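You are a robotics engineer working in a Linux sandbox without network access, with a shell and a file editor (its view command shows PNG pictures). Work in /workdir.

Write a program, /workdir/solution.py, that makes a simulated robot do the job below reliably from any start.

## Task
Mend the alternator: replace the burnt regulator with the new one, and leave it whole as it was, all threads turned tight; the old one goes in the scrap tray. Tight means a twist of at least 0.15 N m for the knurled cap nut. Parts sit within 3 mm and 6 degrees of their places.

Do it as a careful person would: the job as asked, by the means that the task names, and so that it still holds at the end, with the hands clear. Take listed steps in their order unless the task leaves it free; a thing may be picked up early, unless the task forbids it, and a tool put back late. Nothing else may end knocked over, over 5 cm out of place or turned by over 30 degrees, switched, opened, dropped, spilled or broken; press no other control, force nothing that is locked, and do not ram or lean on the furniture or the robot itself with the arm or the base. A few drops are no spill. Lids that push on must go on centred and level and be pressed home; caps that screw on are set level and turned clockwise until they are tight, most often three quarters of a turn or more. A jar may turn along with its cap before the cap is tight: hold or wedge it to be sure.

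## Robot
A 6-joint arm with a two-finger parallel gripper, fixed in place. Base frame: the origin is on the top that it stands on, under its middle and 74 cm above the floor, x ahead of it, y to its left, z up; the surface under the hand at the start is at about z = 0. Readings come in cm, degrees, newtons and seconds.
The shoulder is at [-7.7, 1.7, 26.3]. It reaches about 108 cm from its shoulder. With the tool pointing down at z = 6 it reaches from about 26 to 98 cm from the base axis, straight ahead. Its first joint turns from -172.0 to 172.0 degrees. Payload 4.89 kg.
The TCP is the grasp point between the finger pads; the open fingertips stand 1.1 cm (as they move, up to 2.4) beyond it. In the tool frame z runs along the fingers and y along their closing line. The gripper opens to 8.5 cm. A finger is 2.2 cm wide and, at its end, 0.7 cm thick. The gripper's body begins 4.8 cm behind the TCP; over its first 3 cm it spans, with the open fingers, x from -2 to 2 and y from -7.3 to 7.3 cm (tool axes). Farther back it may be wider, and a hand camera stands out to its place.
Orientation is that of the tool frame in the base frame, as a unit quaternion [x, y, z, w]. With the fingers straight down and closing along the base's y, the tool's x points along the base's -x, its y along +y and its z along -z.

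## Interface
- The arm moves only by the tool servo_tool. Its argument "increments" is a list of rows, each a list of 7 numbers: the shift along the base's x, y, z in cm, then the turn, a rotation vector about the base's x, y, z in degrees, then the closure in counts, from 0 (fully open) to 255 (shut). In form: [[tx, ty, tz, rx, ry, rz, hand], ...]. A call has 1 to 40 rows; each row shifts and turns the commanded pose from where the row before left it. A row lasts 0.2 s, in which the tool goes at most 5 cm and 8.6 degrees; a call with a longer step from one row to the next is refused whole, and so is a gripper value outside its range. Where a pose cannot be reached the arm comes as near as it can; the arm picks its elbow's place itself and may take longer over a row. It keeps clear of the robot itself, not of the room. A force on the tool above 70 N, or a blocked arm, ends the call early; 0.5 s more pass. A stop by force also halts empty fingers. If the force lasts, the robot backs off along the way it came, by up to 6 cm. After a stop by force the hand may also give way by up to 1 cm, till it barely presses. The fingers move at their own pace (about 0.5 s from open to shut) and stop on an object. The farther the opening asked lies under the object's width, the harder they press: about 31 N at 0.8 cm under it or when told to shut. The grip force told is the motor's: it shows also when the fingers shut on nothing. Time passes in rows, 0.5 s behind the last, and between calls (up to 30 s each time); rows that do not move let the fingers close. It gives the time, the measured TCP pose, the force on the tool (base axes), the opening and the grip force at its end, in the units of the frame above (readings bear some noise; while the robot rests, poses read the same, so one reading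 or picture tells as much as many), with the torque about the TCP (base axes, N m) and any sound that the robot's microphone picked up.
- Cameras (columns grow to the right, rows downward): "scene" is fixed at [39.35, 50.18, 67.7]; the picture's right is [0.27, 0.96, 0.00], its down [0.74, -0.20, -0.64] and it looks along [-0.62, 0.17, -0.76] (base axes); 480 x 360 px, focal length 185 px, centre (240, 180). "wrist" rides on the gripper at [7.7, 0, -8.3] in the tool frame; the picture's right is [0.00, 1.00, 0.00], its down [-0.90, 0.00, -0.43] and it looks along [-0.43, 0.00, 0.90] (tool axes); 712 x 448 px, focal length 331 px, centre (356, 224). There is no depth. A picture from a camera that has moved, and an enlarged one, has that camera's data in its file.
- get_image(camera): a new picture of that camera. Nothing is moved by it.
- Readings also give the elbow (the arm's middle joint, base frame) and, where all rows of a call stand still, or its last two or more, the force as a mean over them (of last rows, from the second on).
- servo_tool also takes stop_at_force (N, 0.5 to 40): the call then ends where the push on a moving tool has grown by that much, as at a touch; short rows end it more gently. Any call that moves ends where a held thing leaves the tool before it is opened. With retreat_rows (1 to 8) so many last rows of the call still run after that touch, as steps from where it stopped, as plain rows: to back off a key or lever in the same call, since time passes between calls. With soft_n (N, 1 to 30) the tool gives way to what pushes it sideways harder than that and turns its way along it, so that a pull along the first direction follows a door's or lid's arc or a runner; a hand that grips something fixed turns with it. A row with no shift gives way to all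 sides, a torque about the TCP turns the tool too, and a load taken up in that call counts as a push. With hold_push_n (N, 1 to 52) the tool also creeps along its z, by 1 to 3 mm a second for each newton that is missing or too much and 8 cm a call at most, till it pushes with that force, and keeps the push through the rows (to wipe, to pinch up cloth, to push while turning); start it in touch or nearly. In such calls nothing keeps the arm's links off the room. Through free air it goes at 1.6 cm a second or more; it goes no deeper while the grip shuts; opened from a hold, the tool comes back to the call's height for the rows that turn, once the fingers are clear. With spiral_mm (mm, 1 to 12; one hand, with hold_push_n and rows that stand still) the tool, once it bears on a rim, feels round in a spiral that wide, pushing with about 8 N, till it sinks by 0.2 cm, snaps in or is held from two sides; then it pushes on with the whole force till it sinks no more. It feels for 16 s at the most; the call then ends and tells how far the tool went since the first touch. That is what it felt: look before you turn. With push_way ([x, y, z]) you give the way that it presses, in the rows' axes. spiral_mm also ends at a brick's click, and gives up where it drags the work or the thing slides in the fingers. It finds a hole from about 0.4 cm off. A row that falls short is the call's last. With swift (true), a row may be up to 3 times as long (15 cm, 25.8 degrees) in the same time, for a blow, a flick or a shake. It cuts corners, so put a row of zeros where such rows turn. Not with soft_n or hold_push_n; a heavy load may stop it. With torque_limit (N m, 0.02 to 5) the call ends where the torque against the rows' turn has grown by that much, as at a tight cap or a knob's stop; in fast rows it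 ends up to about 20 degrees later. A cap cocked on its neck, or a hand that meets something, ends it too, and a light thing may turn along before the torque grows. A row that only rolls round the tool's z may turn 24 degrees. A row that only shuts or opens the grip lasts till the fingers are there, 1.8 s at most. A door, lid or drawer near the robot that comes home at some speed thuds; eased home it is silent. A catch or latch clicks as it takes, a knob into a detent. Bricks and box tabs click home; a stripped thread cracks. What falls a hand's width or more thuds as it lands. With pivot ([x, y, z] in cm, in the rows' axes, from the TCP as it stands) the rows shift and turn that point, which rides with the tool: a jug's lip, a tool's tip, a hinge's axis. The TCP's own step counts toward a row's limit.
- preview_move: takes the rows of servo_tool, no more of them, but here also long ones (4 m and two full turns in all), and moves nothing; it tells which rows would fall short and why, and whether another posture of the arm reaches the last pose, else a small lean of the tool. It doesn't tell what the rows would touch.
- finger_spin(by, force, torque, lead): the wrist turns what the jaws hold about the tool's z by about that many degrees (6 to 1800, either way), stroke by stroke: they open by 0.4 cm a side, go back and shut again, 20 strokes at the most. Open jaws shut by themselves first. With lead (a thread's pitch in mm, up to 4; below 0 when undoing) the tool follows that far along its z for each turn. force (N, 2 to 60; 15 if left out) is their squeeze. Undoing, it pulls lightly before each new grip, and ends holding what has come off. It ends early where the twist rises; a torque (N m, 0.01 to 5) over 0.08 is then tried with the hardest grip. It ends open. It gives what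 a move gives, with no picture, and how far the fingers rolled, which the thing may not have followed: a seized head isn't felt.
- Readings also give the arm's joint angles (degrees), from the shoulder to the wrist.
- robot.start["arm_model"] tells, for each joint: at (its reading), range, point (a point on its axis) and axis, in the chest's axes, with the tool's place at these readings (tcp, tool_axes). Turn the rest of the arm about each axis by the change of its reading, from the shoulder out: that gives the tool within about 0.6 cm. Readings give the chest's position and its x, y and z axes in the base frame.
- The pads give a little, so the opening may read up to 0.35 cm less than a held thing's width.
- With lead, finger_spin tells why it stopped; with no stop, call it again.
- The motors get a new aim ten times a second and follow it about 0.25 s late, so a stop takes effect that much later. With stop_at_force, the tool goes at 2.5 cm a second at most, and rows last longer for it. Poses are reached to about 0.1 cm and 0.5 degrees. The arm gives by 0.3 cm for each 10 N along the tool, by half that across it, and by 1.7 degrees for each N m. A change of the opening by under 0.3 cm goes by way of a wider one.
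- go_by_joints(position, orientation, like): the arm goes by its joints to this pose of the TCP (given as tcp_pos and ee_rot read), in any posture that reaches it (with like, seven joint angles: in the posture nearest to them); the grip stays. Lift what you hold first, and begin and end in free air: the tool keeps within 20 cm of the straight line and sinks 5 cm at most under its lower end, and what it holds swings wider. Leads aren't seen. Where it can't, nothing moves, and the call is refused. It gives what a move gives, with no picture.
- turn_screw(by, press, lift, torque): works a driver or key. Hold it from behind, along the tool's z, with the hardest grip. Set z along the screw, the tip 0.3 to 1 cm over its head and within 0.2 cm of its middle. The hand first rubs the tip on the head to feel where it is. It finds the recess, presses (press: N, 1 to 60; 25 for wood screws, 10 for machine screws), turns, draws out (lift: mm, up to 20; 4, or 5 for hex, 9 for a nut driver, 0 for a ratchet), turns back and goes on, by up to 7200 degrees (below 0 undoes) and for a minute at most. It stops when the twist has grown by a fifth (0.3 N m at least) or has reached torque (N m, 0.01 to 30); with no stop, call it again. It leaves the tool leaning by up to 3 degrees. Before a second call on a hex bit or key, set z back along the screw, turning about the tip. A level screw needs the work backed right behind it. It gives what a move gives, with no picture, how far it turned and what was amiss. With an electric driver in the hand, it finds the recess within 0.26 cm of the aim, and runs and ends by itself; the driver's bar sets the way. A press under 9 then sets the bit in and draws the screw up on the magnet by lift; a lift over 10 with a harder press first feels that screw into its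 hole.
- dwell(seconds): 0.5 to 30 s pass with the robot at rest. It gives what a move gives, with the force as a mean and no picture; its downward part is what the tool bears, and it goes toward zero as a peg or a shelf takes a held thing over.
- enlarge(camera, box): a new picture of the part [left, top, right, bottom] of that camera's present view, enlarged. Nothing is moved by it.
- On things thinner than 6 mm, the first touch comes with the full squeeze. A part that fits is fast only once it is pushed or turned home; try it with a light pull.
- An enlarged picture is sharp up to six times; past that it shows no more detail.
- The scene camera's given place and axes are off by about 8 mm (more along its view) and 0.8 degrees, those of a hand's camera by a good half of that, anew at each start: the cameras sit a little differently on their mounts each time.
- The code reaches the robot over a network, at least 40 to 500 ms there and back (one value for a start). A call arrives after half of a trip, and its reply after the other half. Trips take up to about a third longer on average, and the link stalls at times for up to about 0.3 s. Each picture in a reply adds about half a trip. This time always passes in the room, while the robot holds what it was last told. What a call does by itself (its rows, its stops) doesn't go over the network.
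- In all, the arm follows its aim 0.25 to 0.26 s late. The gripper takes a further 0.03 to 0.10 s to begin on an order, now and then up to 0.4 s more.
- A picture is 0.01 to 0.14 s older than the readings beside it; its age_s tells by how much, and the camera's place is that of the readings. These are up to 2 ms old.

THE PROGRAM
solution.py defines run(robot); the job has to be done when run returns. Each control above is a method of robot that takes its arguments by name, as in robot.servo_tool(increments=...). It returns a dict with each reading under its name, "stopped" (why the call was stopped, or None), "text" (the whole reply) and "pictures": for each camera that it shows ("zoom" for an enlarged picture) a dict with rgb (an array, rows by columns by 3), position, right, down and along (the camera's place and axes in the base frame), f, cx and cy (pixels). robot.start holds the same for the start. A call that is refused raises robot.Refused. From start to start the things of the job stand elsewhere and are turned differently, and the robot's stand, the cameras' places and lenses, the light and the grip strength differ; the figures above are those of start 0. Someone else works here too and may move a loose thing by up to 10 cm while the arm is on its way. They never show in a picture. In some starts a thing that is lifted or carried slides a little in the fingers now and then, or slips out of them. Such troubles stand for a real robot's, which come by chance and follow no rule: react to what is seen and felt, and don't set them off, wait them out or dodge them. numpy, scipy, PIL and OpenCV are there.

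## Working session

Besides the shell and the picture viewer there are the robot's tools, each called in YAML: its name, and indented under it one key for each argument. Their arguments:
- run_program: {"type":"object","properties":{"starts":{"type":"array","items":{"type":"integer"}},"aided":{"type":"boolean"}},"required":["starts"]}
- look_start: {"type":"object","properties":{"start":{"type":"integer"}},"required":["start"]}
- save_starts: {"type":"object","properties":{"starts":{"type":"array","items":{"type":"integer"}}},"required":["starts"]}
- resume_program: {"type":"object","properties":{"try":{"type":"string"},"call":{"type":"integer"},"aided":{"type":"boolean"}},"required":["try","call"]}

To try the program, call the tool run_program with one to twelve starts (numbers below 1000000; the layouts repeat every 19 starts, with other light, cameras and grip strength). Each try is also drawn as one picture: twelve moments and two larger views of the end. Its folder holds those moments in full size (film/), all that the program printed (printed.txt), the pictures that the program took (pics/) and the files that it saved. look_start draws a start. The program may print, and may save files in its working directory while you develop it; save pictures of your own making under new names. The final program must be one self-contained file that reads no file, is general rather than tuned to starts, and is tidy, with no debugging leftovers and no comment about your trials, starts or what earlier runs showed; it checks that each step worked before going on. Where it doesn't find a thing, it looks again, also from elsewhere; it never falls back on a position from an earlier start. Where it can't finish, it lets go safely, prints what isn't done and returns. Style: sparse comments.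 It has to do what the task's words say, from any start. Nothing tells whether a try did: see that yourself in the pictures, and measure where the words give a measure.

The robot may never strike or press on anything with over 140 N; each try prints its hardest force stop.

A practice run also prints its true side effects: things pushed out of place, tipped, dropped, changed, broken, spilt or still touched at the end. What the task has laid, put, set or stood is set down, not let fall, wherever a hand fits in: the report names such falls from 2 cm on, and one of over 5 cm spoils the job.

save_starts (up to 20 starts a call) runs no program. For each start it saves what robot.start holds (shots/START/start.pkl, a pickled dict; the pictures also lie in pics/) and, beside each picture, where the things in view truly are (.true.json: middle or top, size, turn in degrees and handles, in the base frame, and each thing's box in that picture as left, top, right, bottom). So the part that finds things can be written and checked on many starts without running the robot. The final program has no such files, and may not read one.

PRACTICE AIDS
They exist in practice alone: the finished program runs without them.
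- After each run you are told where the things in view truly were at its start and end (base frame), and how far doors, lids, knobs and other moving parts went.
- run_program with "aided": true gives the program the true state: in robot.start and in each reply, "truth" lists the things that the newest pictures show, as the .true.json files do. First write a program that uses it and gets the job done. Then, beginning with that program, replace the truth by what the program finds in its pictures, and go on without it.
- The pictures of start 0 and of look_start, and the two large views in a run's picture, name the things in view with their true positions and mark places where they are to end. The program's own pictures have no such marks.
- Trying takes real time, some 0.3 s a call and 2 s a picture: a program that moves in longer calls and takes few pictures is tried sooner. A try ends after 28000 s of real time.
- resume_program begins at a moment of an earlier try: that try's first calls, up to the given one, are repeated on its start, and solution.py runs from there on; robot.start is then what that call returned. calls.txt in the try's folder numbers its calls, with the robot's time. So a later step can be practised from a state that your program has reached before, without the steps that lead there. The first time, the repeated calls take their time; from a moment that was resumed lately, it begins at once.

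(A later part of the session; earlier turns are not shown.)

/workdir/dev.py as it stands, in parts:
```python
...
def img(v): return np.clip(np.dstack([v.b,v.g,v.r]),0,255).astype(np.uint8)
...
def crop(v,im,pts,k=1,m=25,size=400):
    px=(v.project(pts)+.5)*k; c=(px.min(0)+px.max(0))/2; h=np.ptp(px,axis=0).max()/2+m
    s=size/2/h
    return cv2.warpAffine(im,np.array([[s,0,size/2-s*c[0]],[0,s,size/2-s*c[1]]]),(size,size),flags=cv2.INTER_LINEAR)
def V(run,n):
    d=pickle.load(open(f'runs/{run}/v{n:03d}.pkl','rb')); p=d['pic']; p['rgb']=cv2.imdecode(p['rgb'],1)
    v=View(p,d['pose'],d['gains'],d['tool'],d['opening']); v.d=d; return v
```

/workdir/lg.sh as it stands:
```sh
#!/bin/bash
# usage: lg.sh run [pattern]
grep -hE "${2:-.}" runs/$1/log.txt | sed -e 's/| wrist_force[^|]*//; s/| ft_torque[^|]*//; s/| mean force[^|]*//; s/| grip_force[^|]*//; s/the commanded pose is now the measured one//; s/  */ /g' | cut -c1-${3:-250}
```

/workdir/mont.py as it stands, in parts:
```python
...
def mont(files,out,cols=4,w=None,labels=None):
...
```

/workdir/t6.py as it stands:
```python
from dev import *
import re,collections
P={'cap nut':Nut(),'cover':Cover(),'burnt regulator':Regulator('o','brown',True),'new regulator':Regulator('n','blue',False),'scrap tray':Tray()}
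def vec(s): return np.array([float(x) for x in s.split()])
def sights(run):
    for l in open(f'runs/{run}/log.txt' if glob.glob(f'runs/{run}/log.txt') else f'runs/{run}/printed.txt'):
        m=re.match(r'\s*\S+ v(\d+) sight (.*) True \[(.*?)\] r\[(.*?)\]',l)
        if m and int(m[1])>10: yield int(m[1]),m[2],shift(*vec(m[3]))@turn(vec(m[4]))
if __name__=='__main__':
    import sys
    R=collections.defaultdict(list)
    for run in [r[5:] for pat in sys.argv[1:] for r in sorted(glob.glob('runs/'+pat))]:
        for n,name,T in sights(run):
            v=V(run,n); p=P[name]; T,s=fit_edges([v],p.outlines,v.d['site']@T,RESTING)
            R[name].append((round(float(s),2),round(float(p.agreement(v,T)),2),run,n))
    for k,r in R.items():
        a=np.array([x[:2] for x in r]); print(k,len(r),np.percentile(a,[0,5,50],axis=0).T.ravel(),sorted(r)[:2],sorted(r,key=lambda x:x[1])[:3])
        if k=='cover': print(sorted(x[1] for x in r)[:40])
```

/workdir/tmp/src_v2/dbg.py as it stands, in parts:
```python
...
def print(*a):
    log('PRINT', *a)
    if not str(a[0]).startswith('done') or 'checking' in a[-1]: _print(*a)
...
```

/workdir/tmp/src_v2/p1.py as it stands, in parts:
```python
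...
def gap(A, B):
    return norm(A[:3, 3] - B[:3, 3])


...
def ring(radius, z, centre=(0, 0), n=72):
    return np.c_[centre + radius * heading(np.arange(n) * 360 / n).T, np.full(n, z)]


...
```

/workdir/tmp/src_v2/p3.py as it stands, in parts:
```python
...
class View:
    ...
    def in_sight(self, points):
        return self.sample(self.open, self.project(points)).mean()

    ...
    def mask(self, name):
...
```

```bash
cd /workdir; ./lg.sh 018_start14 'PRINT|lower|INJ|examine|pinch|sight|preview|hold' 210 | tail -n +12 | head -120
```

```text
 268.1 pinch flaw 25.0 up [ 0.77 -0.64 0. ] lean 36
 277.9 v20 sight cap nut True [-8.81 -7.98 1.56] r[ -5.3 -179.4 0.1] [1.0] T[-8.88 -8.01 0.8 ] y81 t180
 284.2 v21 hold cap nut [ 0.03 -0. -0.04] r[0. 0.1 0.1] w 2.13 [0.93] at [-8.84 -8.11 1.62] r[ -5.4 -179.3 0.4] T[-8.88 -8.11 0.8 ] y79 t179
 295.2 v22 hold cap nut [ 0.03 -0.01 -0.04] r[0. 0.1 0.1] w 2.13 [1.0, 1.0] at [-13.25 -12.11 4.61] r[-59.9 -67.4 -2.8] T[-13.77 -11.61 4.6 ] y45 t91
 300.6 lower left 0.13 off [ 0.06 -0.12 -0.01] r[-0.2 -0.1 -0.2] F [0.0, 1.0, 1.0] touch True
 310.9 v23 sight cap nut True [-13.25 -12.22 1.06] r[-60. -67.1 -2.8] [0.98] T[-13.77 -11.71 1.1 ] y46 t90
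 327.0 v26 examine cap nut [-13.8 -11.7 1.1] True [-13.26 -12.24 1.06] r[-22.7 -91.4 -46. ] c [-13.84 -11.69 1.05] [0.94, 0.78, 0.44, 0.54, 0.34, 0.55, 0.48, 0.31] T[-13.77 -11.71 1.1 ] y46 t90
 327.0 pinch flaw 21.8 up [1. 0. 0.] lean 16
 333.9 v27 sight cap nut True [-13.23 -12.23 1.06] r[-23.9 -91.3 -47.1] [0.98] T[-13.77 -11.71 1.1 ] y46 t90
 339.0 v28 hold cap nut [-0.05 -0. 0.1 ] r[ 0.1 -0.2 0. ] w 2.22 [1.0] at [-13.16 -12.23 1.08] r[-24. -91.4 -47. ] T[-13.77 -11.61 1.1 ] y46 t90
 347.8 v29 hold cap nut [-0.05 -0.01 0.1 ] r[ 0.1 -0.2 0. ] w 2.22 [0.99, 0.99] at [-13.05 -11.86 4.61] r[-14.5 -89.2 -14.5] T[-13.87 -11.61 4.7 ] y74 t88
 353.5 lower left -0.03 off [-0.03 0.06 -0.01] r[ 0.1 -0.1 0. ] F [-0.8, 0.2, 0.8] touch True
 361.1 v30 sight cap nut True [-13.21 -12.22 1.06] r[-14.3 -89.2 -14.3] [1.0, 0.46] T[-13.97 -12.01 1.1 ] y72 t90
 378.6 v33 examine cap nut [-14. -12. 1.1] True [-13.21 -12.24 1.07] r[-43.5 -80.1 16.4] c [-13.97 -12. 1.06] [0.68, 0.95, 0.57, 0.33, 0.63, 0.49, 0.37, 0.61] T[-13.97 -12.01 1.1 ] y72 t90
 378.6 pinch flaw 22.0 up [ 0.42 -0.91 0. ] lean 21
 386.5 v34 sight cap nut True [-13.2 -12.21 1.07] r[-43.5 -80.1 16.3] [1.0] T[-13.97 -12.01 1.1 ] y72 t90
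 392.9 v35 hold cap nut [-0.09 0. 0.2 ] r[ 0.1 0. -0. ] w 2.2 [0.98] at [-13.23 -12.13 1.07] r[-43.5 -80. 16.4] T[-13.97 -11.91 1.2 ] y72 t90
 402.7 v36 hold cap nut [-0.09 0. 0.2 ] r[ 0.1 0. -0. ] w 2.2 [0.98, 1.0] at [-14.62 -11.7 4.56] r[-89.3 48.5 -81.9] T[-13.87 -11.61 4.7 ] y-82 t90
 408.3 lower left -0.02 off [ 0.01 0.03 -0.08] r[-0.1 0.2 -0.1] F [0.2, -0.1, 0.7] touch True
 414.7 v37 sight cap nut True [-14.66 -11.66 1.06] r[-89.1 49. -82. ] [1.0] T[-13.87 -11.61 1.1 ] y-83 t90
 431.0 v40 examine cap nut [-13.9 -11.6 1.1] True [-14.67 -11.66 1.1 ] r[39.4 85.6 49.9] c [-13.88 -11.56 1.1 ] [0.94, 0.95, 0.94, 0.95, 0.53, 0.43, 0.49, 0.47] T[-13.87 -11.61 1.1 ] y-83 t90
 431.0 pinch flaw 22.0 up [-0.77 0.64 0. ] lean 22
 439.1 v41 sight cap nut True [-14.7 -11.69 1.1 ] r[39.8 85.4 49.5] [1.0] T[-13.87 -11.61 1.1 ] y-83 t90
 444.5 v42 hold cap nut [ 0.04 -0.01 0.2 ] r[-0.1 -0.2 0.2] w 2.2 [1.0] at [-14.69 -11.7 1.09] r[39.8 85.3 49.5] T[-13.87 -11.61 1.1 ] y-82 t90
 449.7 v43 hold cap nut [ 0.04 -0.01 0.2 ] r[-0.1 -0.3 0.2] w 2.2 [1.0, 1.0] at [-14.51 -11.59 4.61] r[33.4 84.8 28.9] T[-13.67 -11.61 4.6 ] y-92 t89
 455.3 lower left 0.03 off [-0.04 -0.01 -0.01] r[-0. -0.1 -0.1] F [0.0, 0.1, -0.5] touch True
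 461.3 v44 sight cap nut True [-14.55 -11.57 1.06] r[32.7 85.3 29.8] [0.97] T[-13.77 -11.61 1.1 ] y-92 t90
 477.2 v47 examine cap nut [-13.7 -11.6 1.1] True [-14.57 -11.58 1.07] r[-28.6 87.2 -30.8] c [-13.77 -11.6 1.06] [0.92, 0.85, 0.85, 0.91, 0.48, 0.47, 0.43, 0.47] T[-13.77 -11.61 1.1 ] y-92 t90
 477.2 pinch flaw 4.4 up [0. 0. 1.] lean 54
 488.6 v48 sight cap nut True [-14.63 -11.59 1.07] r[-28.4 87.3 -31. ] [0.97] T[-13.77 -11.61 1.1 ] y-92 t90
 493.6 v49 hold cap nut [ 0.06 -0.01 0.08] r[-0. 0.1 0. ] w 2.2 [1.0] at [-14.64 -11.63 1.08] r[-28.4 87.3 -31. ] T[-13.77 -11.61 1.2 ] y-92 t90
 506.1 v50 hold cap nut [ 0.06 -0.01 0.08] r[-0. 0.1 0. ] w 2.2 [1.0, 1.0] at [-13.78 -11.53 3.59] r[ -0.2 0.1 118.2] T[-13.67 -11.61 4.4 ] y99 t0
 511.8 lower left -0.04 off [ 0.03 -0.06 -0.05] r[-0.1 0.2 0.2] F [0.1, 0.1, 0.5] touch True
 520.0 v51 sight cap nut True [-13.69 -11.58 0. ] r[ 0. 0. 117.9] [0.98] T[-13.67 -11.51 0.8 ] y99 t0
 535.1 v54 examine cap nut [-13.7 -11.6 0.8] True [-13.67 -11.53 0.02] r[ 0.8 -0.6 -28.2] c [-13.68 -11.54 0.82] [0.93, 0.54, 0.42, 0.48, 0.45, 0.4, 0.35, 0.55] T[-13.67 -11.51 0.8 ] y99 t0
 542.1 v55 sight cap nut True [-13.67 -11.54 0.02] r[ 0.8 -0.6 -28.2] [0.99] T[-13.67 -11.51 0.8 ] y99 t0
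 548.9 v56 hold cap nut [ 0.07 -0.01 -0.06] r[0. 0. 0.1] w 2.23 [0.98] at [-13.71 -11.5 0.04] r[ 0.8 -0.5 -28.6] T[-13.67 -11.51 0.8 ] y99 t0
 556.7 v57 hold cap nut [ 0.06 0. -0.06] r[0. 0. 0.1] w 2.23 [1.0, 0.99] at [-13.76 -11.59 3.48] r[ -0.1 -0.2 -28.6] T[-13.77 -11.61 4.2 ] y99 t1
 562.0 lower left 0.03 off [ 0.03 -0.01 0.03] r[-0. -0.2 0.1] F [0.7, 0.3, 1.2] touch True
 569.7 v58 sight cap nut True [-13.76 -11.63 0. ] r[ 0. 0. -28.6] [0.98] T[-13.77 -11.61 0.8 ] y100 t0
 576.1 v59 sight cap nut True [ 4.2 -0. 14.05] r[ 0. 0. -0.] [1.0, 0.99, 0.99] T[ 4.21 0.01 14.9 ] y0 t0
 580.3 v60 sight cap nut True [ 4.2 -0. 14.09] r[ 0. 0. -0.] [1.0, 0.92, 0.92] T[ 4.21 0.01 14.9 ] y0 t0
 766.5 v61 hold cap nut [ 0.03 -0.02 -0.07] r[-0.3 -0.3 0.1] w 2.14 [0.98] at [ 4.15 -0.06 15.19] r[ 0.5 0.1 159.8] T[ 4.11 0.01 16. ] y153 t1
 771.9 INJECTED DROP cap nut tool at [15.1 -5.5 11.2]
 777.2 PRINT a part slipped out of the fingers; looking again
 784.8 v62 sight cap nut False [15.13 -5.59 0. ] r[ 0. 0. 100.1] [0.0] T[-13.77 -11.61 0.8 ] y100 t0
 784.8 v63 sight cap nut False [15.13 -5.59 0. ] r[ 0. 0. 100.1] [0.0, 0.67] T[12.89 19.72 1.1 ] y-77 t90
 802.4 v67 examine cap nut [13. 20.5 0.8] True [12.06 19.57 0.98] r[46.6 84.9 62.9] c [12.84 19.74 0.97] [0.8, 0.83, 0.46, 0.29, 0.68, 0.61, 0.47, 0.31] T[12.89 19.72 1.1 ] y-77 t90
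 802.4 pinch flaw 23.4 up [-0.71 0.71 0. ] lean 30
 815.1 v68 sight cap nut True [12.1 19.65 0.98] r[46.2 85.2 63.3] [0.99] T[12.89 19.72 1.1 ] y-77 t90
 819.3 PRINT the fingers met something on their way to the cap nut; looking again
 828.0 v69 sight cap nut True [12.1 19.57 0.98] r[46.5 85. 62.9] [0.91] T[12.89 19.72 1.1 ] y-77 t90
 844.1 v72 examine cap nut [12.9 19.7 1. ] True [12.1 19.58 1.13] r[-102.1 29.3 -91.9] c [12.88 19.75 1.12] [0.69, 0.71, 0.29, 0.49, 0.67, 0.43, 0.45, 0.67] T[12.89 19.72 1.1 ] y-77 t90
 844.1 pinch flaw 23.4 up [ 0.97 -0.26 0. ] lean 35
 861.2 v73 sight cap nut True [12.12 19.58 1.13] r[-102. 28.1 -91. ] [1.0] T[12.89 19.72 1.1 ] y-77 t90
 865.3 PRINT the fingers met something on their way to the cap nut; looking again
 873.7 v74 sight cap nut True [12.11 19.54 1.13] r[-102.1 29.7 -92.1] [0.99] T[12.89 19.72 1.1 ] y-77 t90
 895.0 v77 examine cap nut [12.9 19.7 1.1] True [12.08 19.62 0.99] r[ 94.8 57.6 105.5] c [12.86 19.79 0.99] [0.96, 0.91, 0.47, 0.33, 0.44, 0.69, 0.65, 0.66] T[12.89 19.72 1.1 ] y-77 t90
 895.0 pinch flaw 23.8 up [0.42 0.91 0. ] lean 27
 907.2 v78 sight cap nut True [12.18 19.62 0.99] r[ 94.7 58. 105.8] [0.94] T[12.89 19.72 1.1 ] y-77 t90
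 913.1 PRINT the fingers met something on their way to the cap nut; looking again
 921.7 v79 sight cap nut True [12.08 19.57 0.99] r[ 94.8 57.6 105.5] [0.88] T[12.89 19.72 1.1 ] y-77 t90
 938.2 v82 examine cap nut [12.9 19.7 1. ] True [12.08 19.61 1.05] r[112.1 41.2 119.3] c [12.86 19.78 1.05] [0.91, 0.95, 0.51, 0.31, 0.66, 0.61, 0.47, 0.34] T[12.89 19.72 1.1 ] y-77 t90
 938.2 pinch flaw 23.8 up [0.71 0.71 0. ] lean 28
 955.7 v83 sight cap nut True [12.09 19.57 1.05] r[112.1 42.5 119.9] [0.79] T[12.89 19.72 1.1 ] y-77 t90
 961.7 PRINT the fingers met something on their way to the cap nut; looking again
 973.5 v84 sight cap nut True [12.06 19.58 1.05] r[112.1 41.2 119.3] [0.91] T[12.89 19.72 1.1 ] y-77 t90
 991.2 v87 examine cap nut [12.8 19.8 1.1] True [12.08 19.58 0.99] r[41.8 86.7 58.8] c [12.86 19.76 0.99] [0.82, 0.84, 0.52, 0.32, 0.65, 0.42, 0.47, 0.71] T[12.89 19.72 1.1 ] y-77 t90
 991.2 pinch flaw 23.4 up [-0.64 0.77 0. ] lean 19
1009.6 v88 sight cap nut True [12.02 19.66 0.99] r[41.2 87.1 59.4] [0.81] T[12.89 19.72 1.1 ] y-77 t90
1015.5 v89 hold cap nut [-0.11 -0.02 0.02] r[-0.1 -0. 0.2] w 2.17 [0.99] at [11.96 19.66 1.02] r[41.2 87.1 59.4] T[12.79 19.82 1.1 ] y-78 t90
1026.0 v90 hold cap nut [-0.1 -0.02 0.02] r[-0.1 -0. 0.2] w 2.17 [1.0, 1.0] at [ 7.28 13.65 4.48] r[21.8 92.6 56.8] T[ 8.1 14.01 4.6 ] y120 t89
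1031.5 lower left -0.06 off [ 0.05 -0.04 -0.03] r[ 0.1 -0. -0.1] F [-1.0, -0.6, -0.8] touch True
1038.4 v91 sight cap nut True [ 7.19 13.8 1.06] r[21.9 92.7 56.9] [0.81] T[ 7.9 14.11 1.1 ] y113 t90
1065.1 v94 examine cap nut [ 7.9 14.1 1.1] True [ 7.21 13.81 1.07] r[-98.8 22.6 -82. ] c [ 7.95 14.13 1.07] [0.89, 0.94, 0.45, 0.53, 0.62, 0.36, 0.89, 0.94] T[ 7.9 14.11 1.1 ] y113 t90
1065.1 pinch flaw 22.0 up [ 0.82 -0.57 0. ] lean 19
1075.7 v95 sight cap nut False [ 7.21 13.81 1.07] r[-98.8 22.6 -82. ] [0.0] T[ 9.89 19.31 1.1 ] y-99 t90
1075.7 v96 sight cap nut False [ 7.21 13.81 1.07] r[-98.8 22.6 -82. ] [0.0, 0.62] T[ 9.89 19.31 1.1 ] y-99 t90
1079.8 v97 sight cap nut False [ 7.21 13.81 1.07] r[-98.8 22.6 -82. ] [0.0] T[ 9.89 19.31 1.1 ] y-99 t90
1079.8 v98 sight cap nut False [ 7.21 13.81 1.07] r[-98.8 22.6 -82. ] [0.0, 0.45] T[ 9.89 19.31 1.1 ] y-99 t90
1107.3 v102 examine cap nut [ 9.9 19.4 0.8] True [10.68 19.22 1.06] r[-87.3 -50.5 77.1] c [ 9.89 19.35 1.05] [0.96, 0.86, 0.45, 0.57, 0.44, 0.3, 0.63, 0.41] T[ 9.89 19.31 1.1 ] y-99 t90
1107.3 pinch flaw 23.4 up [-0.82 -0.57 0. ] lean 29
1116.8 v103 sight cap nut True [10.66 19.28 1.06] r[-87. -51.4 77.8] [0.95] T[ 9.89 19.31 1.1 ] y-99 t90
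1122.2 v104 hold cap nut [-0. -0.01 0.21] r[ 0.1 0.3 -0.1] w 2.18 [1.0] at [10.69 19.35 1.09] r[-87. -51.4 77.8] T[ 9.89 19.41 1.1 ] y-99 t90
1134.8 v105 hold cap nut [ 0. -0.01 0.21] r[ 0.1 0.2 -0.1] w 2.18 [1.0, 1.0] at [ 7.42 14.43 4.55] r[ -1.4 94.6 -53.4] T[ 8.1 14.01 4.6 ] y56 t90
1140.3 lower left -0.01 off [-0. 0.03 -0.07] r[-0.2 0. -0.2] F [0.6, 0.3, -0.2] touch True
1151.6 v106 sight cap nut True [ 7.37 14.43 1.06] r[ -0.9 94.6 -53.5] [0.81] T[ 8. 14.01 1.1 ] y56 t90
1178.4 v109 examine cap nut [ 8. 14. 1.1] True [ 7.34 14.4 1.11] r[81.2 45.7 41.8] c [ 8.01 13.96 1.1 ] [0.83, 0.93, 0.5, 0.74, 0.54, 0.33, 0.61, 0.4] T[ 8. 14.01 1.1 ] y56 t90
1178.4 pinch flaw 4.4 up [0. 0. 1.] lean 54
1187.3 v110 sight cap nut True [ 7.33 14.43 1.11] r[81.4 45.4 41.6] [0.97] T[ 8. 14.01 1.1 ] y56 t90
1192.4 v111 hold cap nut [ 0. -0. -0.09] r[0.2 0.1 0.1] w 2.22 [1.0] at [ 7.37 14.44 1.16] r[81.3 45.6 41.6] T[ 8. 14.01 1.1 ] y56 t90
1204.1 v112 hold cap nut [ 0. -0. -0.08] r[0.2 0.1 0.1] w 2.22 [1.0, 1.0] at [ 7.97 13.74 3.46] r[ 0. -0.3 -154.3] T[ 7.9 13.81 4.3 ] y-174 t1
1209.6 lower left 0.09 off [0.1 0.05 0.08] r[ 0.2 -0. -0.2] F [0.1, 1.1, 0.4] touch True
1225.1 v113 sight cap nut True [ 7.89 13.81 0. ] r[ -0. -0. -154.1] [0.95] T[ 7.9 13.81 0.8 ] y-174 t0
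1251.3 v116 examine cap nut [ 7.9 13.8 0.8] True [ 7.88 13.8 0.01] r[-0.2 1.1 53.4] c [ 7.89 13.81 0.81] [0.96, 0.56, 0.38, 0.53, 0.4, 0.65, 0.64, 0.4] T[ 7.9 13.81 0.8 ] y-174 t0
1259.3 v117 sight cap nut True [ 7.88 13.81 0.01] r[-0.2 1.1 53.4] [0.97] T[ 7.9 13.81 0.8 ] y-174 t0
1264.4 v118 hold cap nut [ 0.01 -0. -0.04] r[ 0.1 -0.1 0.2] w 2.13 [0.87] at [ 7.86 13.77 0.03] r[-0.2 1.1 53.4] T[ 7.9 13.81 0.8 ] y-174 t0
1273.5 v119 hold cap nut [ 0. 0. -0.04] r[ 0.1 -0.1 0.2] w 2.13 [1.0, 1.0] at [ 8.05 13.92 3.41] r[-0. 0.1 23.2] T[ 8.1 13.91 4.2 ] y156 t1
1279.0 lower left 0.03 off [0.04 0.04 0.03] r[ 0. 0.1 -0.2] F [-0.7, 0.3, -0.1] touch True
1290.5 v120 sight cap nut True [ 8.05 13.9 0. ] r[ 0. 0. 23.4] [1.0] T[ 8. 13.91 0.8 ] y156 t0
1290.5 PRINT done: taking off the cap nuts
1296.8 v121 sight cover True [-0.04 -0. 11. ] r[ 0. 0. -1.] [0.88] T[ 0.01 0. 13.7 ] y0 t0
1302.3 v122 sight cover True [ 0.01 0.02 11. ] r[ 0. 0. -0.5] [0.83] T[ 0.01 0. 13.7 ] y0 t0
1307.3 v123 hold cover [-0.06 -0.01 -0. ] r[-0.3 -0. -0.1] w 2.41 [0.83] at [ 0.01 -0.05 11.02] r[-0. 0. -0.4] T[ 0.01 -0.1 13.7 ] y0 t0
1317.4 v124 hold cover [-0.06 -0.01 -0.01] r[-0.3 -0.1 0. ] w 2.41 [0.9, 0.9] at [ 6.77 -18.82 3.54] r[-0.1 -0.1 29.2] T[ 6.73 -18.79 6.2 ] y30 t0
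1323.1 lower left 0.02 off [-0.01 -0.03 0.02] r[-0.1 -0.1 0.1] F [0.7, -0.5, 0.8] touch True
1329.5 v125 sight cover True [ 6.8 -18.87 0. ] r[ 0. 0. 29.] [0.82] T[ 6.83 -18.89 2.7 ] y30 t0
1329.5 PRINT done: taking off the cover
1334.1 v126 sight burnt regulator True [ 0.03 -2.91 11. ] r[ 0. 0. -0.] [0.92] T[ 0.02 -2.6 12.1 ] y0 t0
1340.1 v127 sight burnt regulator True [-0. -2.86 11. ] r[ 0. 0. -0.1] [0.84] T[ 0.02 -2.6 12.1 ] y0 t0
1347.3 v128 hold burnt regulator [-0.04 -0. 0.02] r[ 0. -0.2 0. ] w 4.41 [0.74] at [-0.03 -2.93 10.93] r[-0.2 -0.2 -0.1] T[-0.08 -2.6 12.1 ] y0 t0
1349.7 INJECTED DROP burnt regulator tool at [-0. -2.9 19.6]
1355.3 PRINT a part slipped out of the fingers; looking again
1361.5 v129 sight burnt regulator True [ 0. -2.86 11. ] r[0. 0. 0.2] [0.86] T[ 0.02 -2.6 12.1 ] y0 t0
1372.5 v132 examine burnt regulator [ 0. -2.9 12.1] False [ 0. -2.86 11. ] r[0. 0. 0.2] c [ 0. -2.86 12.1 ] [0.39, 0.35, 0.36, 0.34, 0.4, 0.35, 0.33, 0.38] T[ 0.02 -2.6 12.1 ] y0 t0
1382.6 v133 sight burnt regulator True [ 0. -2.85 11. ] r[0. 0. 0.3] [0.85] T[ 0.02 -2.6 12.1 ] y0 t0
1388.2 v134 hold burnt regulator [-0.02 -0.01 -0.04] r[0.1 0.1 0. ] w 4.41 [0.71] at [-0.04 -2.87 11.01] r[0.1 0.3 0.2] T[ 0.02 -2.6 12.1 ] y0 t0
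1396.7 v135 sight scrap tray True [23.31 7.91 0. ] r[ 0. 0. -4.5] [0.97] T[23.31 7.83 1.4 ] y-4 t0
1400.8 v136 hold burnt regulator [-0.02 -0. -0.04] r[0.1 0. 0. ] w 4.41 [0.89, 0.91] at [23.37 7.9 3.89] r[-0.1 -0.3 40.5] T[23.21 8.13 5. ] y41 t0
1406.6 lower left 0.02 off [-0.04 0.01 0.02] r[-0.2 -0.3 -0. ] F [0.1, 0.1, 0.3] touch True
```

```bash
cd /workdir && ./lg.sh 018_start14 'PRINT|INJ|examine|pinch|preview' 200 | tail -n 24; for s in 15 16 17; do echo == $s; ./lg.sh 018_start$s 'PRINT|INJ|examine|pinch|preview' 215 | grep -v "done:\|slipped" | uniq -f1 | head -42; done
```

```text
1460.0 v145 examine new regulator [ 20.8 -10.6 1.1] False [ 20.78 -10.55 0. ] r[ -0. -0. -123.] c [ 20.78 -10.55 1.1 ] [0.32, 0.35, 0.38, 0.36, 0.32, 0.33, 0.36, 0.34] T[ 21.03 -10.78 1.1 ] y-123 t0
1481.7 INJECTED DROP new regulator tool at [ 2.5 -4. 17.8]
1489.3 PRINT a part slipped out of the fingers; looking again
1509.5 v153 examine new regulator [ 14.3 -14.5 1.1] True [ 14.91 -13.51 0.85] r[ 87.9 -22.5 -22.8] c [ 14.38 -14.47 0.85] [0.89, 0.96, 0.93, 0.85, 0.89, 0.96, 0.93, 0.85] T[ 14.43 -14.48 1.2 ] y-29 t9
1509.5 pinch flaw 21.8 up [0. 1. 0.] lean 0
1552.4 v160 examine new regulator [ 17.3 -10. 0.9] True [17.82 -9.06 0.87] r[ 88.3 -22.8 -22. ] c [ 17.29 -10.02 0.86] [0.79, 0.88, 0.94, 0.87, 0.94, 0.87, 0.79, 0.88] T[17.32 -9.98 1.2 ] y-29 t90
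1552.4 pinch flaw 21.8 up [0. 1. 0.] lean 1
1592.1 v167 examine new regulator [ 17.3 -10. 0.9] True [17.88 -9.01 0.89] r[ 88.7 -22.8 -22. ] c [17.35 -9.97 0.87] [0.84, 0.92, 0.98, 0.87, 0.92, 0.84, 0.87, 0.98] T[17.32 -9.98 1.2 ] y-29 t90
1592.1 pinch flaw 21.8 up [0. 1. 0.] lean 1
1631.8 v174 examine new regulator [ 17.4 -10. 0.9] True [17.83 -9.02 0.87] r[ 88.3 -22.5 -21.7] c [17.31 -9.99 0.86] [0.87, 0.77, 0.86, 0.95, 0.87, 0.77, 0.86, 0.94] T[17.32 -9.98 1.2 ] y-28 t90
1631.8 pinch flaw 21.8 up [0. 1. 0.] lean 1
1671.6 v181 examine new regulator [ 17.4 -10. 0.9] True [17.91 -9.03 0.88] r[ 88.6 -22.5 -21.6] c [ 17.39 -10. 0.87] [0.9, 0.83, 0.88, 0.98, 0.88, 0.98, 0.9, 0.83] T[17.42 -9.98 1.2 ] y-28 t90
1671.6 pinch flaw 21.8 up [0. 1. 0.] lean 1
1713.2 v188 examine new regulator [ 17.4 -10. 0.9] True [17.89 -9.02 0.86] r[ 88.2 -22.6 -21.7] c [17.37 -9.99 0.86] [0.86, 0.79, 0.87, 0.94, 0.94, 0.87, 0.79, 0.86] T[17.42 -9.98 1.2 ] y-28 t90
1713.2 pinch flaw 21.8 up [0. 1. 0.] lean 1
1752.6 v195 examine new regulator [ 17.3 -10. 0.9] True [17.78 -9. 0.84] r[ 88.2 -22.5 -21.9] c [17.26 -9.97 0.83] [0.83, 0.92, 0.98, 0.88, 0.91, 0.83, 0.88, 0.98] T[17.22 -9.98 1.2 ] y-28 t90
1752.6 pinch flaw 21.8 up [0. 1. 0.] lean 0
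1793.4 v202 examine new regulator [ 17.4 -10. 0.9] True [17.87 -9.09 0.85] r[ 88.3 -23.1 -22. ] c [ 17.35 -10.05 0.84] [0.81, 0.88, 0.95, 0.87, 0.95, 0.87, 0.81, 0.88] T[ 17.32 -10.08 1.2 ] y-29 t90
1793.4 pinch flaw 21.8 up [0. 1. 0.] lean 1
1834.2 v209 examine new regulator [ 17.3 -10. 0.9] True [17.83 -9.05 0.85] r[ 88.2 -22.8 -22.5] c [ 17.3 -10.01 0.85] [0.83, 0.89, 0.97, 0.88, 0.89, 0.83, 0.88, 0.97] T[17.32 -9.98 1.2 ] y-29 t90
1834.2 pinch flaw 21.8 up [0. 1. 0.] lean 0
1876.3 v216 examine new regulator [ 17.3 -10. 0.9] True [17.89 -9.08 0.87] r[ 88. -23. -22.5] c [ 17.35 -10.04 0.86] [0.94, 0.87, 0.78, 0.88, 0.88, 0.78, 0.87, 0.94] T[ 17.32 -10.08 1.2 ] y-29 t90
1876.3 pinch flaw 21.8 up [0. 1. 0.] lean 0
1901.8 PRINT stopped: the new regulator could not be brought to its place
== 15
 220.8 INJECTED DROP cap nut tool at [-10.5 -6. 21. ]
 244.2 preview: row 4 (row 4: the arm would meet the robot's body; short by 0.6 cm and 11.0 degrees; no clear posture reaches 
 244.2 preview: row 3, 4 (row 3: the arm would meet the robot's body; short by 0.5 cm and 10.0 degrees; no clear posture reach
 244.2 preview: row 3, 4 (row 3: the arm would meet the robot's body; short by 0.4 cm and 8.0 degrees; no clear posture reache
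 264.6 v25 examine cap nut [-10.7 16.3 0.8] True [-10. 15.89 1.13] r[-113.2 -24. 109.9] c [-10.8 15.93 1.12] [0.67, 0.93, 0.47, 0.43, 0.67, 0.93, 0.32, 0.46] T[-10.78 15.9 1.1 ] y88 t90
 264.6 pinch flaw 22.0 up [-0.82 -0.57 0. ] lean 13
 301.6 v32 examine cap nut [-9.1 16.1 1.1] True [-8.35 16.15 1.11] r[ 22.2 -88.8 -19.1] c [-9.15 16.12 1.1 ] [0.97, 0.77, 0.43, 0.59, 0.64, 0.33, 0.77, 0.97] T[-9.08 16.1 1.1 ] y92 t90
 301.6 pinch flaw 22.0 up [0.82 0.57 0. ] lean 14
 340.4 v39 examine cap nut [-8.9 15.2 1.1] True [-8.12 15.29 1.11] r[ 19.5 -88.8 -9.9] c [-8.92 15.2 1.1 ] [0.9, 0.72, 0.45, 0.59, 0.56, 0.38, 0.89, 0.72] T[-8.88 15.2 1.1 ] y96 t90
 340.4 pinch flaw 21.8 up [1. 0. 0.] lean 19
 379.8 v46 examine cap nut [-9. 15.5 1.1] True [-8.35 15.91 1.13] r[ 38.2 -82.7 13.4] c [-9.02 15.47 1.12] [0.74, 0.88, 0.58, 0.59, 0.68, 0.55, 0.88, 0.73] T[-8.98 15.5 1.1 ] y123 t90
 379.8 pinch flaw 21.8 up [1. 0. 0.] lean 16
 418.5 v53 examine cap nut [-9.2 15.7 1.1] True [-8.8 16.39 1.12] r[ -11.1 -107.4 98.9] c [-9.2 15.69 1.12] [0.97, 0.79, 0.37, 0.44, 0.4, 0.47, 0.47, 0.3] T[-9.18 15.7 1.1 ] y150 t90
 418.5 pinch flaw 4.4 up [0. 0. 1.] lean 54
 437.6 preview: row 1, 2, 3 (row 1: the arm would meet the robot's body; short by 0.5 cm and 17.0 degrees; another posture of 
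 466.1 v60 examine cap nut [-8.9 15.4 0.8] True [-8.9 15.41 0.05] r[ 1.1 0.9 148.4] c [-8.88 15.41 0.85] [0.97, 0.57, 0.37, 0.59, 0.4, 0.51, 0.97, 0.57] T[-8.88 15.4 0.8 ] y-56 t0
 687.4 INJECTED DROP cap nut tool at [ 5.5 -11.6 20.7]
 719.4 v72 examine cap nut [ -0.2 -11.2 0.8] True [ -0.18 -11.26 0.03] r[ -1.3 1. -33.5] c [ -0.17 -11.24 0.83] [0.94, 0.57, 0.41, 0.5, 0.39, 0.66, 0.41, 0.58] T[ -0.19 -11.2 0.8 ] y-25 t0
 808.2 INJECTED DROP burnt regulator tool at [ 0.1 -3. 19.8]
 829.8 v88 examine burnt regulator [ 0. -2.9 12.1] False [ 0.02 -2.92 11. ] r[0. 0. 0.4] c [ 0.02 -2.92 12.1 ] [0.37, 0.41, 0.41, 0.4, 0.3, 0.22, 0.24, 0.28] T[ 0.01 -2.6 12.1 ] y1 t0
 873.6 pinch flaw 2.4 up [0. 0. 1.] lean 18
 911.8 v102 examine new regulator [ 14.1 -11.6 1.1] True [ 14.07 -11.59 0. ] r[ 0.2 0. -110.5] c [ 14.06 -11.59 1.1 ] [0.42, 0.4, 0.39, 0.35, 0.98, 0.87, 0.79, 0.99] T[ 14.31 -11.71 1.1 ] y-110 t0
 931.5 INJECTED DROP new regulator tool at [ 0. -2.9 17.6]
 966.9 v113 examine new regulator [ 2.1 -17.7 1.1] True [ 2.08 -17.61 2.16] r[114.4 139. -0.3] c [ 2.08 -17.62 1.06] [0.35, 0.31, 0.34, 0.38, 0.68, 0.6, 0.79, 0.94] T[ 2.31 -17.5 1.1 ] y101 t180
 966.9 pinch flaw 24.4 up [0. 1. 0.] lean 54
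1011.2 v120 examine new regulator [ 10. -17.3 0.9] True [ 8.91 -17.54 0.92] r[63.7 77.5 77.9] c [ 9.99 -17.32 0.92] [0.9, 0.96, 0.88, 0.81, 0.96, 0.9, 0.8, 0.88] T[ 10.01 -17.31 1.2 ] y101 t90
1011.2 pinch flaw 5.0 up [0. 0. 1.] lean 36
1060.2 v127 examine new regulator [ 10. -17.3 1.1] True [ 9.97 -17.28 -0. ] r[ 0. -0.2 -49.4] c [ 9.97 -17.28 1.1 ] [0.37, 0.27, 0.26, 0.34, 0.98, 0.85, 0.75, 0.97] T[ 10.21 -17.11 1.1 ] y-49 t0
1077.2 INJECTED DROP new regulator tool at [ 5.3 -9.7 18. ]
1099.7 v134 examine new regulator [ 8.4 -13.4 1.1] True [ 8.4 -13.3 0.01] r[ 0.1 -0.2 -36.2] c [ 8.39 -13.3 1.11] [0.97, 0.85, 0.76, 0.96, 0.31, 0.27, 0.31, 0.36] T[ 8.61 -13.11 1.1 ] y-36 t0
1196.7 INJECTED DROP cap nut tool at [-4.5 2.5 19.8]
1229.8 preview: row 1, 2, 3, 4 (row 1: the arm would meet the robot's body; short by 3.5 cm and 0.0 degrees; another posture o
1229.8 preview: row 1, 2, 3, 4 (row 1: the arm would meet the robot's body; short by 3.5 cm and 3.0 degrees; another posture o
1229.8 preview: row 1, 2, 3, 4 (row 1: the arm would meet the robot's body; short by 2.2 cm and 4.0 degrees; another posture o
1299.7 PRINT stopped: the cap nut is nowhere to be seen
== 16
 230.4 INJECTED DROP cap nut tool at [-15.9 -0. 20.8]
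 254.6 v19 examine cap nut [-20.2 0.4 0.8] True [-20.09 0.34 1.57] r[173.6 -45.4 -0.7] c [-20.1 0.33 0.77] [0.98, 1.0, 0.39, 0.48, 0.4, 0.56, 0.39, 0.57] T[-20.09 0.36 0.8 ] y92 t180
 254.6 pinch flaw 25.0 up [-0.91 -0.42 0. ] lean 36
 298.2 v26 examine cap nut [-19.7 -0.1 1.1] True [-19.31 0.53 1.1 ] r[ 85.2 82. -115.5] c [-19.78 -0.12 1.09] [0.78, 1.0, 0.49, 0.45, 0.34, 0.43, 0.45, 0.35] T[-19.79 -0.14 1.1 ] y144 t90
 298.2 pinch flaw 22.0 up [-0.98 -0.17 0. ] lean 18
 341.1 v33 examine cap nut [-19.9 -0. 1.1] True [-20.79 -0.06 1.13] r[-112.7 22.3 -111.1] c [-19.99 -0.02 1.13] [0.97, 0.8, 0.59, 0.52, 0.88, 0.98, 0.49, 0.6] T[-19.99 -0.04 1.1 ] y-87 t90
 341.1 pinch flaw 22.0 up [ 0.64 -0.77 0. ] lean 19
 383.2 v40 examine cap nut [-20. -0. 1.1] True [-20.76 -0.2 1.03] r[-58.7 71.7 -40.3] c [-19.98 -0.02 1.03] [0.8, 0.7, 0.47, 0.5, 0.47, 0.29, 0.37, 0.49] T[-20.09 -0.04 1.1 ] y-77 t90
 383.2 pinch flaw 22.0 up [-0.77 -0.64 0. ] lean 20
 425.6 v47 examine cap nut [-20. -0.3 1.1] True [-20.75 -0.62 1.07] r[ 86.4 73.1 107.5] c [-20.01 -0.31 1.07] [0.98, 0.89, 0.51, 0.58, 0.61, 0.48, 0.98, 0.88] T[-19.99 -0.24 1.1 ] y-67 t90
 425.6 pinch flaw 22.0 up [0.82 0.57 0. ] lean 17
 467.5 v54 examine cap nut [-19.7 -0.5 1.1] True [-20.38 -0.85 1.11] r[-62.4 66.4 -24.7] c [-19.67 -0.49 1.11] [1.0, 0.98, 0.52, 0.58, 1.0, 0.98, 0.64, 0.67] T[-19.69 -0.54 1.1 ] y-62 t90
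 467.5 pinch flaw 22.0 up [-0.82 -0.57 0. ] lean 19
 508.9 v61 examine cap nut [-19.9 -0.1 1.1] True [-20.62 -0.52 1.1 ] r[-17.9 90.1 33.9] c [-19.94 -0.09 1.1 ] [0.94, 0.95, 0.95, 0.94, 0.63, 0.45, 0.46, 0.62] T[-19.99 -0.04 1.1 ] y-58 t90
 508.9 pinch flaw 4.4 up [0. 0. 1.] lean 54
 569.1 v68 examine cap nut [-20. 0. 0.8] True [-19.98 0.03 0.03] r[ -0.1 0.3 -17.2] c [-19.97 0.03 0.83] [0.98, 0.58, 0.44, 0.58, 0.36, 0.62, 0.57, 0.41] T[-19.99 0.06 0.8 ] y-68 t0
 793.4 INJECTED DROP cap nut tool at [ 5.4 -14.1 21.1]
 825.1 v80 examine cap nut [ 5.4 -11.8 0.8] True [ 5.34 -11.75 0.01] r[ -1.7 0.1 -149.2] c [ 5.36 -11.75 0.81] [0.97, 0.57, 0.57, 0.43, 0.51, 0.44, 0.4, 0.48] T[ 5.33 -11.71 0.8 ] y158 t0
 923.0 INJECTED DROP burnt regulator tool at [ 15. -11.1 18. ]
 960.9 v98 examine burnt regulator [ 4.9 -3.4 1.7] False [ 14.98 -10.94 0. ] r[ 0. 0. -21.5] c [ 14.98 -10.94 1.1 ] [0.3, 0.26, 0.26, 0.31, 0.22, 0.18, 0.22, 0.21] T[11.82 -5.51 1.1 ] y-50 t0
 995.2 v107 examine burnt regulator [ 27.6 -37.9 1.1] False [ 14.98 -10.94 0. ] r[ 0. 0. -21.5] c [ 14.98 -10.94 1.1 ] [0.01, 0.01, 0.02, 0.02, 0.02, 0.04, 0.02, 0.03] T[11.82 -5.51 1.1 ] y-50 t0
1021.5 v113 examine burnt regulator [-2.3 2.9 12.1] False [ 14.98 -10.94 0. ] r[ 0. 0. -21.5] c [ 14.98 -10.94 1.1 ] [0.31, 0.24, 0.29, 0.33, 0.3, 0.25, 0.26, 0.27] T[11.82 -5.51 1.1 ] y-50 t0
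1048.0 v122 examine burnt regulator [ 5.3 -15.1 1.1] False [ 14.98 -10.94 0. ] r[ 0. 0. -21.5] c [ 14.98 -10.94 1.1 ] [0.26, 0.23, 0.23, 0.27, 0.25, 0.28, 0.28, 0.28] T[11.82 -5.51 1.1 ] y-50 t0
1074.1 v128 examine burnt regulator [ 24.4 -35.3 1.1] False [ 14.98 -10.94 0. ] r[ 0. 0. -21.5] c [ 14.98 -10.94 1.1 ] [0.01, 0.0, 0.0, 0.0, 0.0, 0.0, 0.01, 0.0] T[11.82 -5.51 1.1 ] y-50 t0
1085.4 preview: row 2, 3, 4 (row 2: the arm would meet the robot's body; short by 0.9 cm and 26.0 degrees; no clear posture re
1085.4 preview: row 1, 2, 3, 4 (row 1: the arm would meet the robot's body; short by 0.2 cm and 8.0 degrees; no clear posture 
1085.4 preview: row 1, 2, 3, 4 (row 1: the arm would meet the robot's body; short by 0.1 cm and 6.0 degrees; no clear posture 
1085.4 preview: row 1, 2, 3, 4 (row 1: the arm would meet the robot's body; short by 0.3 cm and 13.0 degrees; no clear posture
1085.4 preview: row 1, 2, 3, 4 (row 1: the arm would meet the robot's body; short by 0.3 cm and 14.0 degrees; no clear posture
1085.4 preview: row 2, 3, 4 (row 2: the arm would meet the robot's body; short by 0.7 cm and 58.0 degrees; no clear posture re
1085.4 v130 examine burnt regulator [ 20. -36. 1.1] False [ 14.98 -10.94 0. ] r[ 0. 0. -21.5] c [ 14.98 -10.94 1.1 ] [0.0, 0.0, 0.0, 0.0, 0.01, 0.0, 0.01, 0.01] T[11.82 -5.51 1.1 ] y-50 t0
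1085.4 preview: row 1, 2, 3, 4 (row 1: the arm would meet the robot's body; short by 6.9 cm and 24.0 degrees; no clear posture
1085.4 preview: row 1, 2, 3, 4 (row 1: the arm would meet the robot's body; short by 7.7 cm and 35.0 degrees; no clear posture
1085.4 preview: row 1, 2, 3, 4 (row 1: the arm would meet the robot's body; short by 7.5 cm and 41.0 degrees; no clear posture
1085.4 preview: row 1, 2, 3, 4 (row 1: the arm would meet the robot's body; short by 6.9 cm and 47.0 degrees; no clear posture
1085.4 preview: row 1, 2, 3, 4 (row 1: the arm would meet the robot's body; short by 6.1 cm and 49.0 degrees; another posture 
1096.7 preview: row 4 (row 4: the arm would meet the robot's body; short by 12.5 cm and 20.0 degrees; no clear posture reaches
1096.7 preview: row 4 (row 4: the arm would meet the robot's body; short by 13.6 cm and 28.0 degrees; another posture of the a
1096.7 preview: row 3, 4 (row 3: the arm would meet the robot's body; short by 2.9 cm and 8.0 degrees; another posture of the 
1096.7 preview: row 3, 4 (row 3: the arm would meet the robot's body; short by 2.3 cm and 5.0 degrees; another posture of the 
1117.6 v139 examine burnt regulator [ 2.1 2.9 12.1] False [ 14.98 -10.94 0. ] r[ 0. 0. -21.5] c [ 14.98 -10.94 1.1 ] [0.23, 0.3, 0.26, 0.25, 0.27, 0.31, 0.3, 0.26] T[11.82 -5.51 1.1 ] y-50 t0
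1121.5 preview: row 4 (row 4: the arm would meet the robot's body; short by 5.2 cm and 28.0 degrees; no clear posture reaches 
== 17
 222.2 INJECTED DROP cap nut tool at [-9.5 -0.2 20.9]
 245.6 v18 examine cap nut [-35.5 -0.1 0.8] False [-35.49 -0.11 -0. ] r[ -0. -0. -90.] c [-35.49 -0.11 0.8 ] [] T[-35.18 -0.06 1.1 ] y90 t90
 245.6 pinch flaw 4.4 up [0. 0. 1.] lean 36
 253.9 preview: row 3, 4 (row 3: the arm would meet the robot's body; short by 2.9 cm and 5.0 degrees; no clear posture reache
 253.9 preview: row 3, 4 (row 3: the arm would meet the robot's body; short by 3.2 cm and 4.0 degrees; no clear posture reache
 253.9 preview: row 3, 4 (row 3: the arm would meet the robot's body; short by 2.0 cm and 5.0 degrees; no clear posture reache
 253.9 preview: row 3, 4 (row 3: the arm would meet the robot's body; short by 0.3 cm and 1.0 degrees; no clear posture reache
 253.9 preview: row 4 (row 4: the arm would meet the robot's body; short by 5.6 cm and 25.0 degrees; no clear posture reaches 
 263.1 v23 examine cap nut [-35.1 0.2 0.8] False [-35.49 -0.11 -0. ] r[ -0. -0. -90.] c [-35.49 -0.11 0.8 ] [] T[-35.18 -0.06 1.1 ] y90 t90
 263.1 preview: row 2, 3, 4 (row 2: the arm would meet the robot's body; short by 10.4 cm and 5.0 degrees; another posture of 
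 263.1 preview: row 2, 3, 4 (row 2: the arm would meet the robot's body; short by 9.1 cm and 8.0 degrees; another posture of t
 263.1 preview: row 2, 3, 4 (row 2: the arm would meet the robot's body; short by 7.0 cm and 11.0 degrees; another posture of 
 300.8 v42 examine cap nut [-35.6 -0.1 0.8] False [-35.64 -0.05 -0. ] r[ -0. -0. -90.] c [-35.64 -0.05 0.8 ] [] T[-35.18 -0.06 1.1 ] y90 t90
 300.8 pinch flaw 4.4 up [0. 0. 1.] lean 36
 307.5 PRINT the arm was stopped on its way; looking again
 310.2 preview: row 1, 2, 3, 4 (row 1: the arm would meet the robot's body; short by 0.8 cm and 13.0 degrees; no clear posture
 310.2 preview: row 1, 2, 3, 4 (row 1: the arm would meet the robot's body; short by 0.7 cm and 19.0 degrees; no clear posture
 310.2 preview: row 1, 2, 3, 4 (row 1: the arm would meet the robot's body; short by 0.7 cm and 25.0 degrees; no clear posture
 310.2 preview: row 1, 2, 3, 4 (row 1: the arm would meet the robot's body; short by 0.8 cm and 29.0 degrees; no clear posture
 310.2 preview: row 1, 2, 3, 4 (row 1: the arm would meet the robot's body; short by 0.9 cm and 27.0 degrees; no clear posture
 319.4 v45 examine cap nut [-35.2 0.2 0.8] False [-35.64 -0.05 -0. ] r[ -0. -0. -90.] c [-35.64 -0.05 0.8 ] [] T[-35.18 -0.06 1.1 ] y90 t90
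 319.4 preview: row 2, 3, 4 (row 2: the arm would meet the robot's body; short by 10.2 cm and 5.0 degrees; another posture of 
 319.4 preview: row 2, 3, 4 (row 2: the arm would meet the robot's body; short by 8.9 cm and 8.0 degrees; another posture of t
 319.4 preview: row 2, 3, 4 (row 2: the arm would meet the robot's body; short by 6.7 cm and 10.0 degrees; another posture of 
 357.1 v65 examine cap nut [-35.9 -0.1 0.8] False [-35.92 -0.1 -0. ] r[ -0. -0. -90.] c [-35.92 -0.1 0.8 ] [] T[-35.18 -0.06 1.1 ] y90 t90
 357.1 pinch flaw 4.4 up [0. 0. 1.] lean 36
 376.1 PRINT the fingers did not get hold of the cap nut; looking again
 379.2 preview: row 3, 4 (row 3: the arm would meet the robot's body; short by 3.1 cm and 5.0 degrees; no clear posture reache
 379.2 preview: row 3, 4 (row 3: the arm would meet the robot's body; short by 3.3 cm and 4.0 degrees; no clear posture reache
 379.2 preview: row 3, 4 (row 3: the arm would meet the robot's body; short by 2.0 cm and 5.0 degrees; no clear posture reache
 379.2 preview: row 3, 4 (row 3: the arm would meet the robot's body; short by 0.5 cm and 2.0 degrees; no clear posture reache
 379.2 preview: row 4 (row 4: the arm would meet the robot's body; short by 5.8 cm and 25.0 degrees; no clear posture reaches 
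 388.1 v72 examine cap nut [-34.8 -0.5 0.8] False [-35.12 -0.08 -0. ] r[ -0. -0. -90.] c [-35.12 -0.08 0.8 ] [] T[-34.78 -0.76 1.1 ] y114 t90
 388.1 preview: row 2, 3, 4 (row 2: the arm would meet the robot's body; short by 10.4 cm and 5.0 degrees; another posture of 
 388.1 preview: row 2, 3, 4 (row 2: the arm would meet the robot's body; short by 9.1 cm and 8.0 degrees; another posture of t
 388.1 preview: row 2, 3, 4 (row 2: the arm would meet the robot's body; short by 7.0 cm and 11.0 degrees; another posture of 
 425.8 v92 examine cap nut [-35.2 -0.8 0.8] False [-35.23 -0.76 -0. ] r[ -0. -0. -90.] c [-35.23 -0.76 0.8 ] [] T[-34.78 -0.76 1.1 ] y114 t90
 425.8 pinch flaw 4.4 up [0. 0. 1.] lean 36
 436.6 preview: row 3, 4 (row 3: the arm would meet the robot's body; short by 2.8 cm and 5.0 degrees; no clear posture reache
 436.6 preview: row 3, 4 (row 3: the arm would meet the robot's body; short by 2.9 cm and 4.0 degrees; no clear posture reache
 436.6 preview: row 3, 4 (row 3: the arm would meet the robot's body; short by 1.7 cm and 4.0 degrees; no clear posture reache
 436.6 preview: row 4 (row 4: the arm would meet the robot's body; short by 7.5 cm and 27.0 degrees; no clear posture reaches 
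```

```bash
cd /workdir && ./lg.sh 018_start15 'sight' 180 | awk '$1>1196' | head -12; cat > t9.py <<'E'
from t6 import *
ims=[]
for n in (96,97,98):
    v=V('018_start16',n); ims+=[cv2.resize(img(v),(500,315))]
for n in (96,97,98):
    v=V('018_start16',n); ims+=[cv2.resize(np.dstack([v.mask('brown')*np.uint8(255)]*3),(500,315))]
c=np.array([6.0,40.8,1.4]); k=[]
for n in range(148,len(glob.glob('runs/018_start15/v*.pkl'))+1):
    v=V('018_start15',n)
    if v.d['time']>1196 and any(norm(t['centre']-c)<0.5 for t in v.d['truth'] if 'centre' in t) and v.in_sight(c[None])>0.9 and (not k or gap(k[-1][1].pose,v.pose)>1): k.append((n,v))
print([n for n,v in k])
for n,v in k[:6]:
    a=crop(v,img(v),c+ring(2,0),size=250,m=15); b=crop(v,np.dstack([v.mask('red')*np.uint8(255)]*3),c+ring(2,0),size=250,m=15)
    ims.append(np.pad(np.hstack([a,b]),((0,65),(0,0),(0,0))))
mont(ims,'tmp/m.png',3)
E
python3 t9.py
```

```text
1208.5 v147 sight cap nut False [-4.55 2.47 11. ] r[ 0. 0. 175.4] [0.14] T[-6.18 5.5 1.4 ] y-124 t180
1208.5 v148 sight cap nut False [-4.55 2.47 11. ] r[ 0. 0. 175.4] [0.17] T[-6.18 5.5 1.4 ] y-124 t180
1217.4 v150 sight cap nut False [-4.55 2.47 11. ] r[ 0. 0. 175.4] [0.12] T[-6.18 5.5 1.4 ] y-124 t180
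1217.4 v151 sight cap nut False [-4.55 2.47 11. ] r[ 0. 0. 175.4] [0.12, 0.96] T[-6.18 5.5 1.4 ] y-124 t180
1220.7 v153 sight cap nut False [-4.55 2.47 11. ] r[ 0. 0. 175.4] [0.06] T[-6.18 5.5 1.4 ] y-124 t180
1220.7 v154 sight cap nut False [-4.55 2.47 11. ] r[ 0. 0. 175.4] [0.25, 0.36] T[-6.18 5.5 1.4 ] y-124 t180
1225.5 v156 sight cap nut False [-4.55 2.47 11. ] r[ 0. 0. 175.4] [0.14] T[-6.18 5.5 1.4 ] y-124 t180
1225.5 v157 sight cap nut False [-4.55 2.47 11. ] r[ 0. 0. 175.4] [0.0, 0.96] T[-6.18 5.5 1.4 ] y-124 t180
1229.8 v159 sight cap nut False [-4.55 2.47 11. ] r[ 0. 0. 175.4] [0.12] T[-6.18 5.5 1.4 ] y-124 t180
1229.8 v160 sight cap nut False [-4.55 2.47 11. ] r[ 0. 0. 175.4] [0.11, 0.84] T[-6.18 5.5 1.4 ] y-124 t180
1234.3 v162 sight cap nut False [-4.55 2.47 11. ] r[ 0. 0. 175.4] [0.0] T[-6.18 5.5 1.4 ] y-124 t180
1234.3 v163 sight cap nut False [-4.55 2.47 11. ] r[ 0. 0. 175.4] [0.0, 0.68] T[-6.18 5.5 1.4 ] y-124 t180
[148, 150, 154, 156, 159, 166, 168, 171, 174, 178, 181, 186, 190, 192]
```

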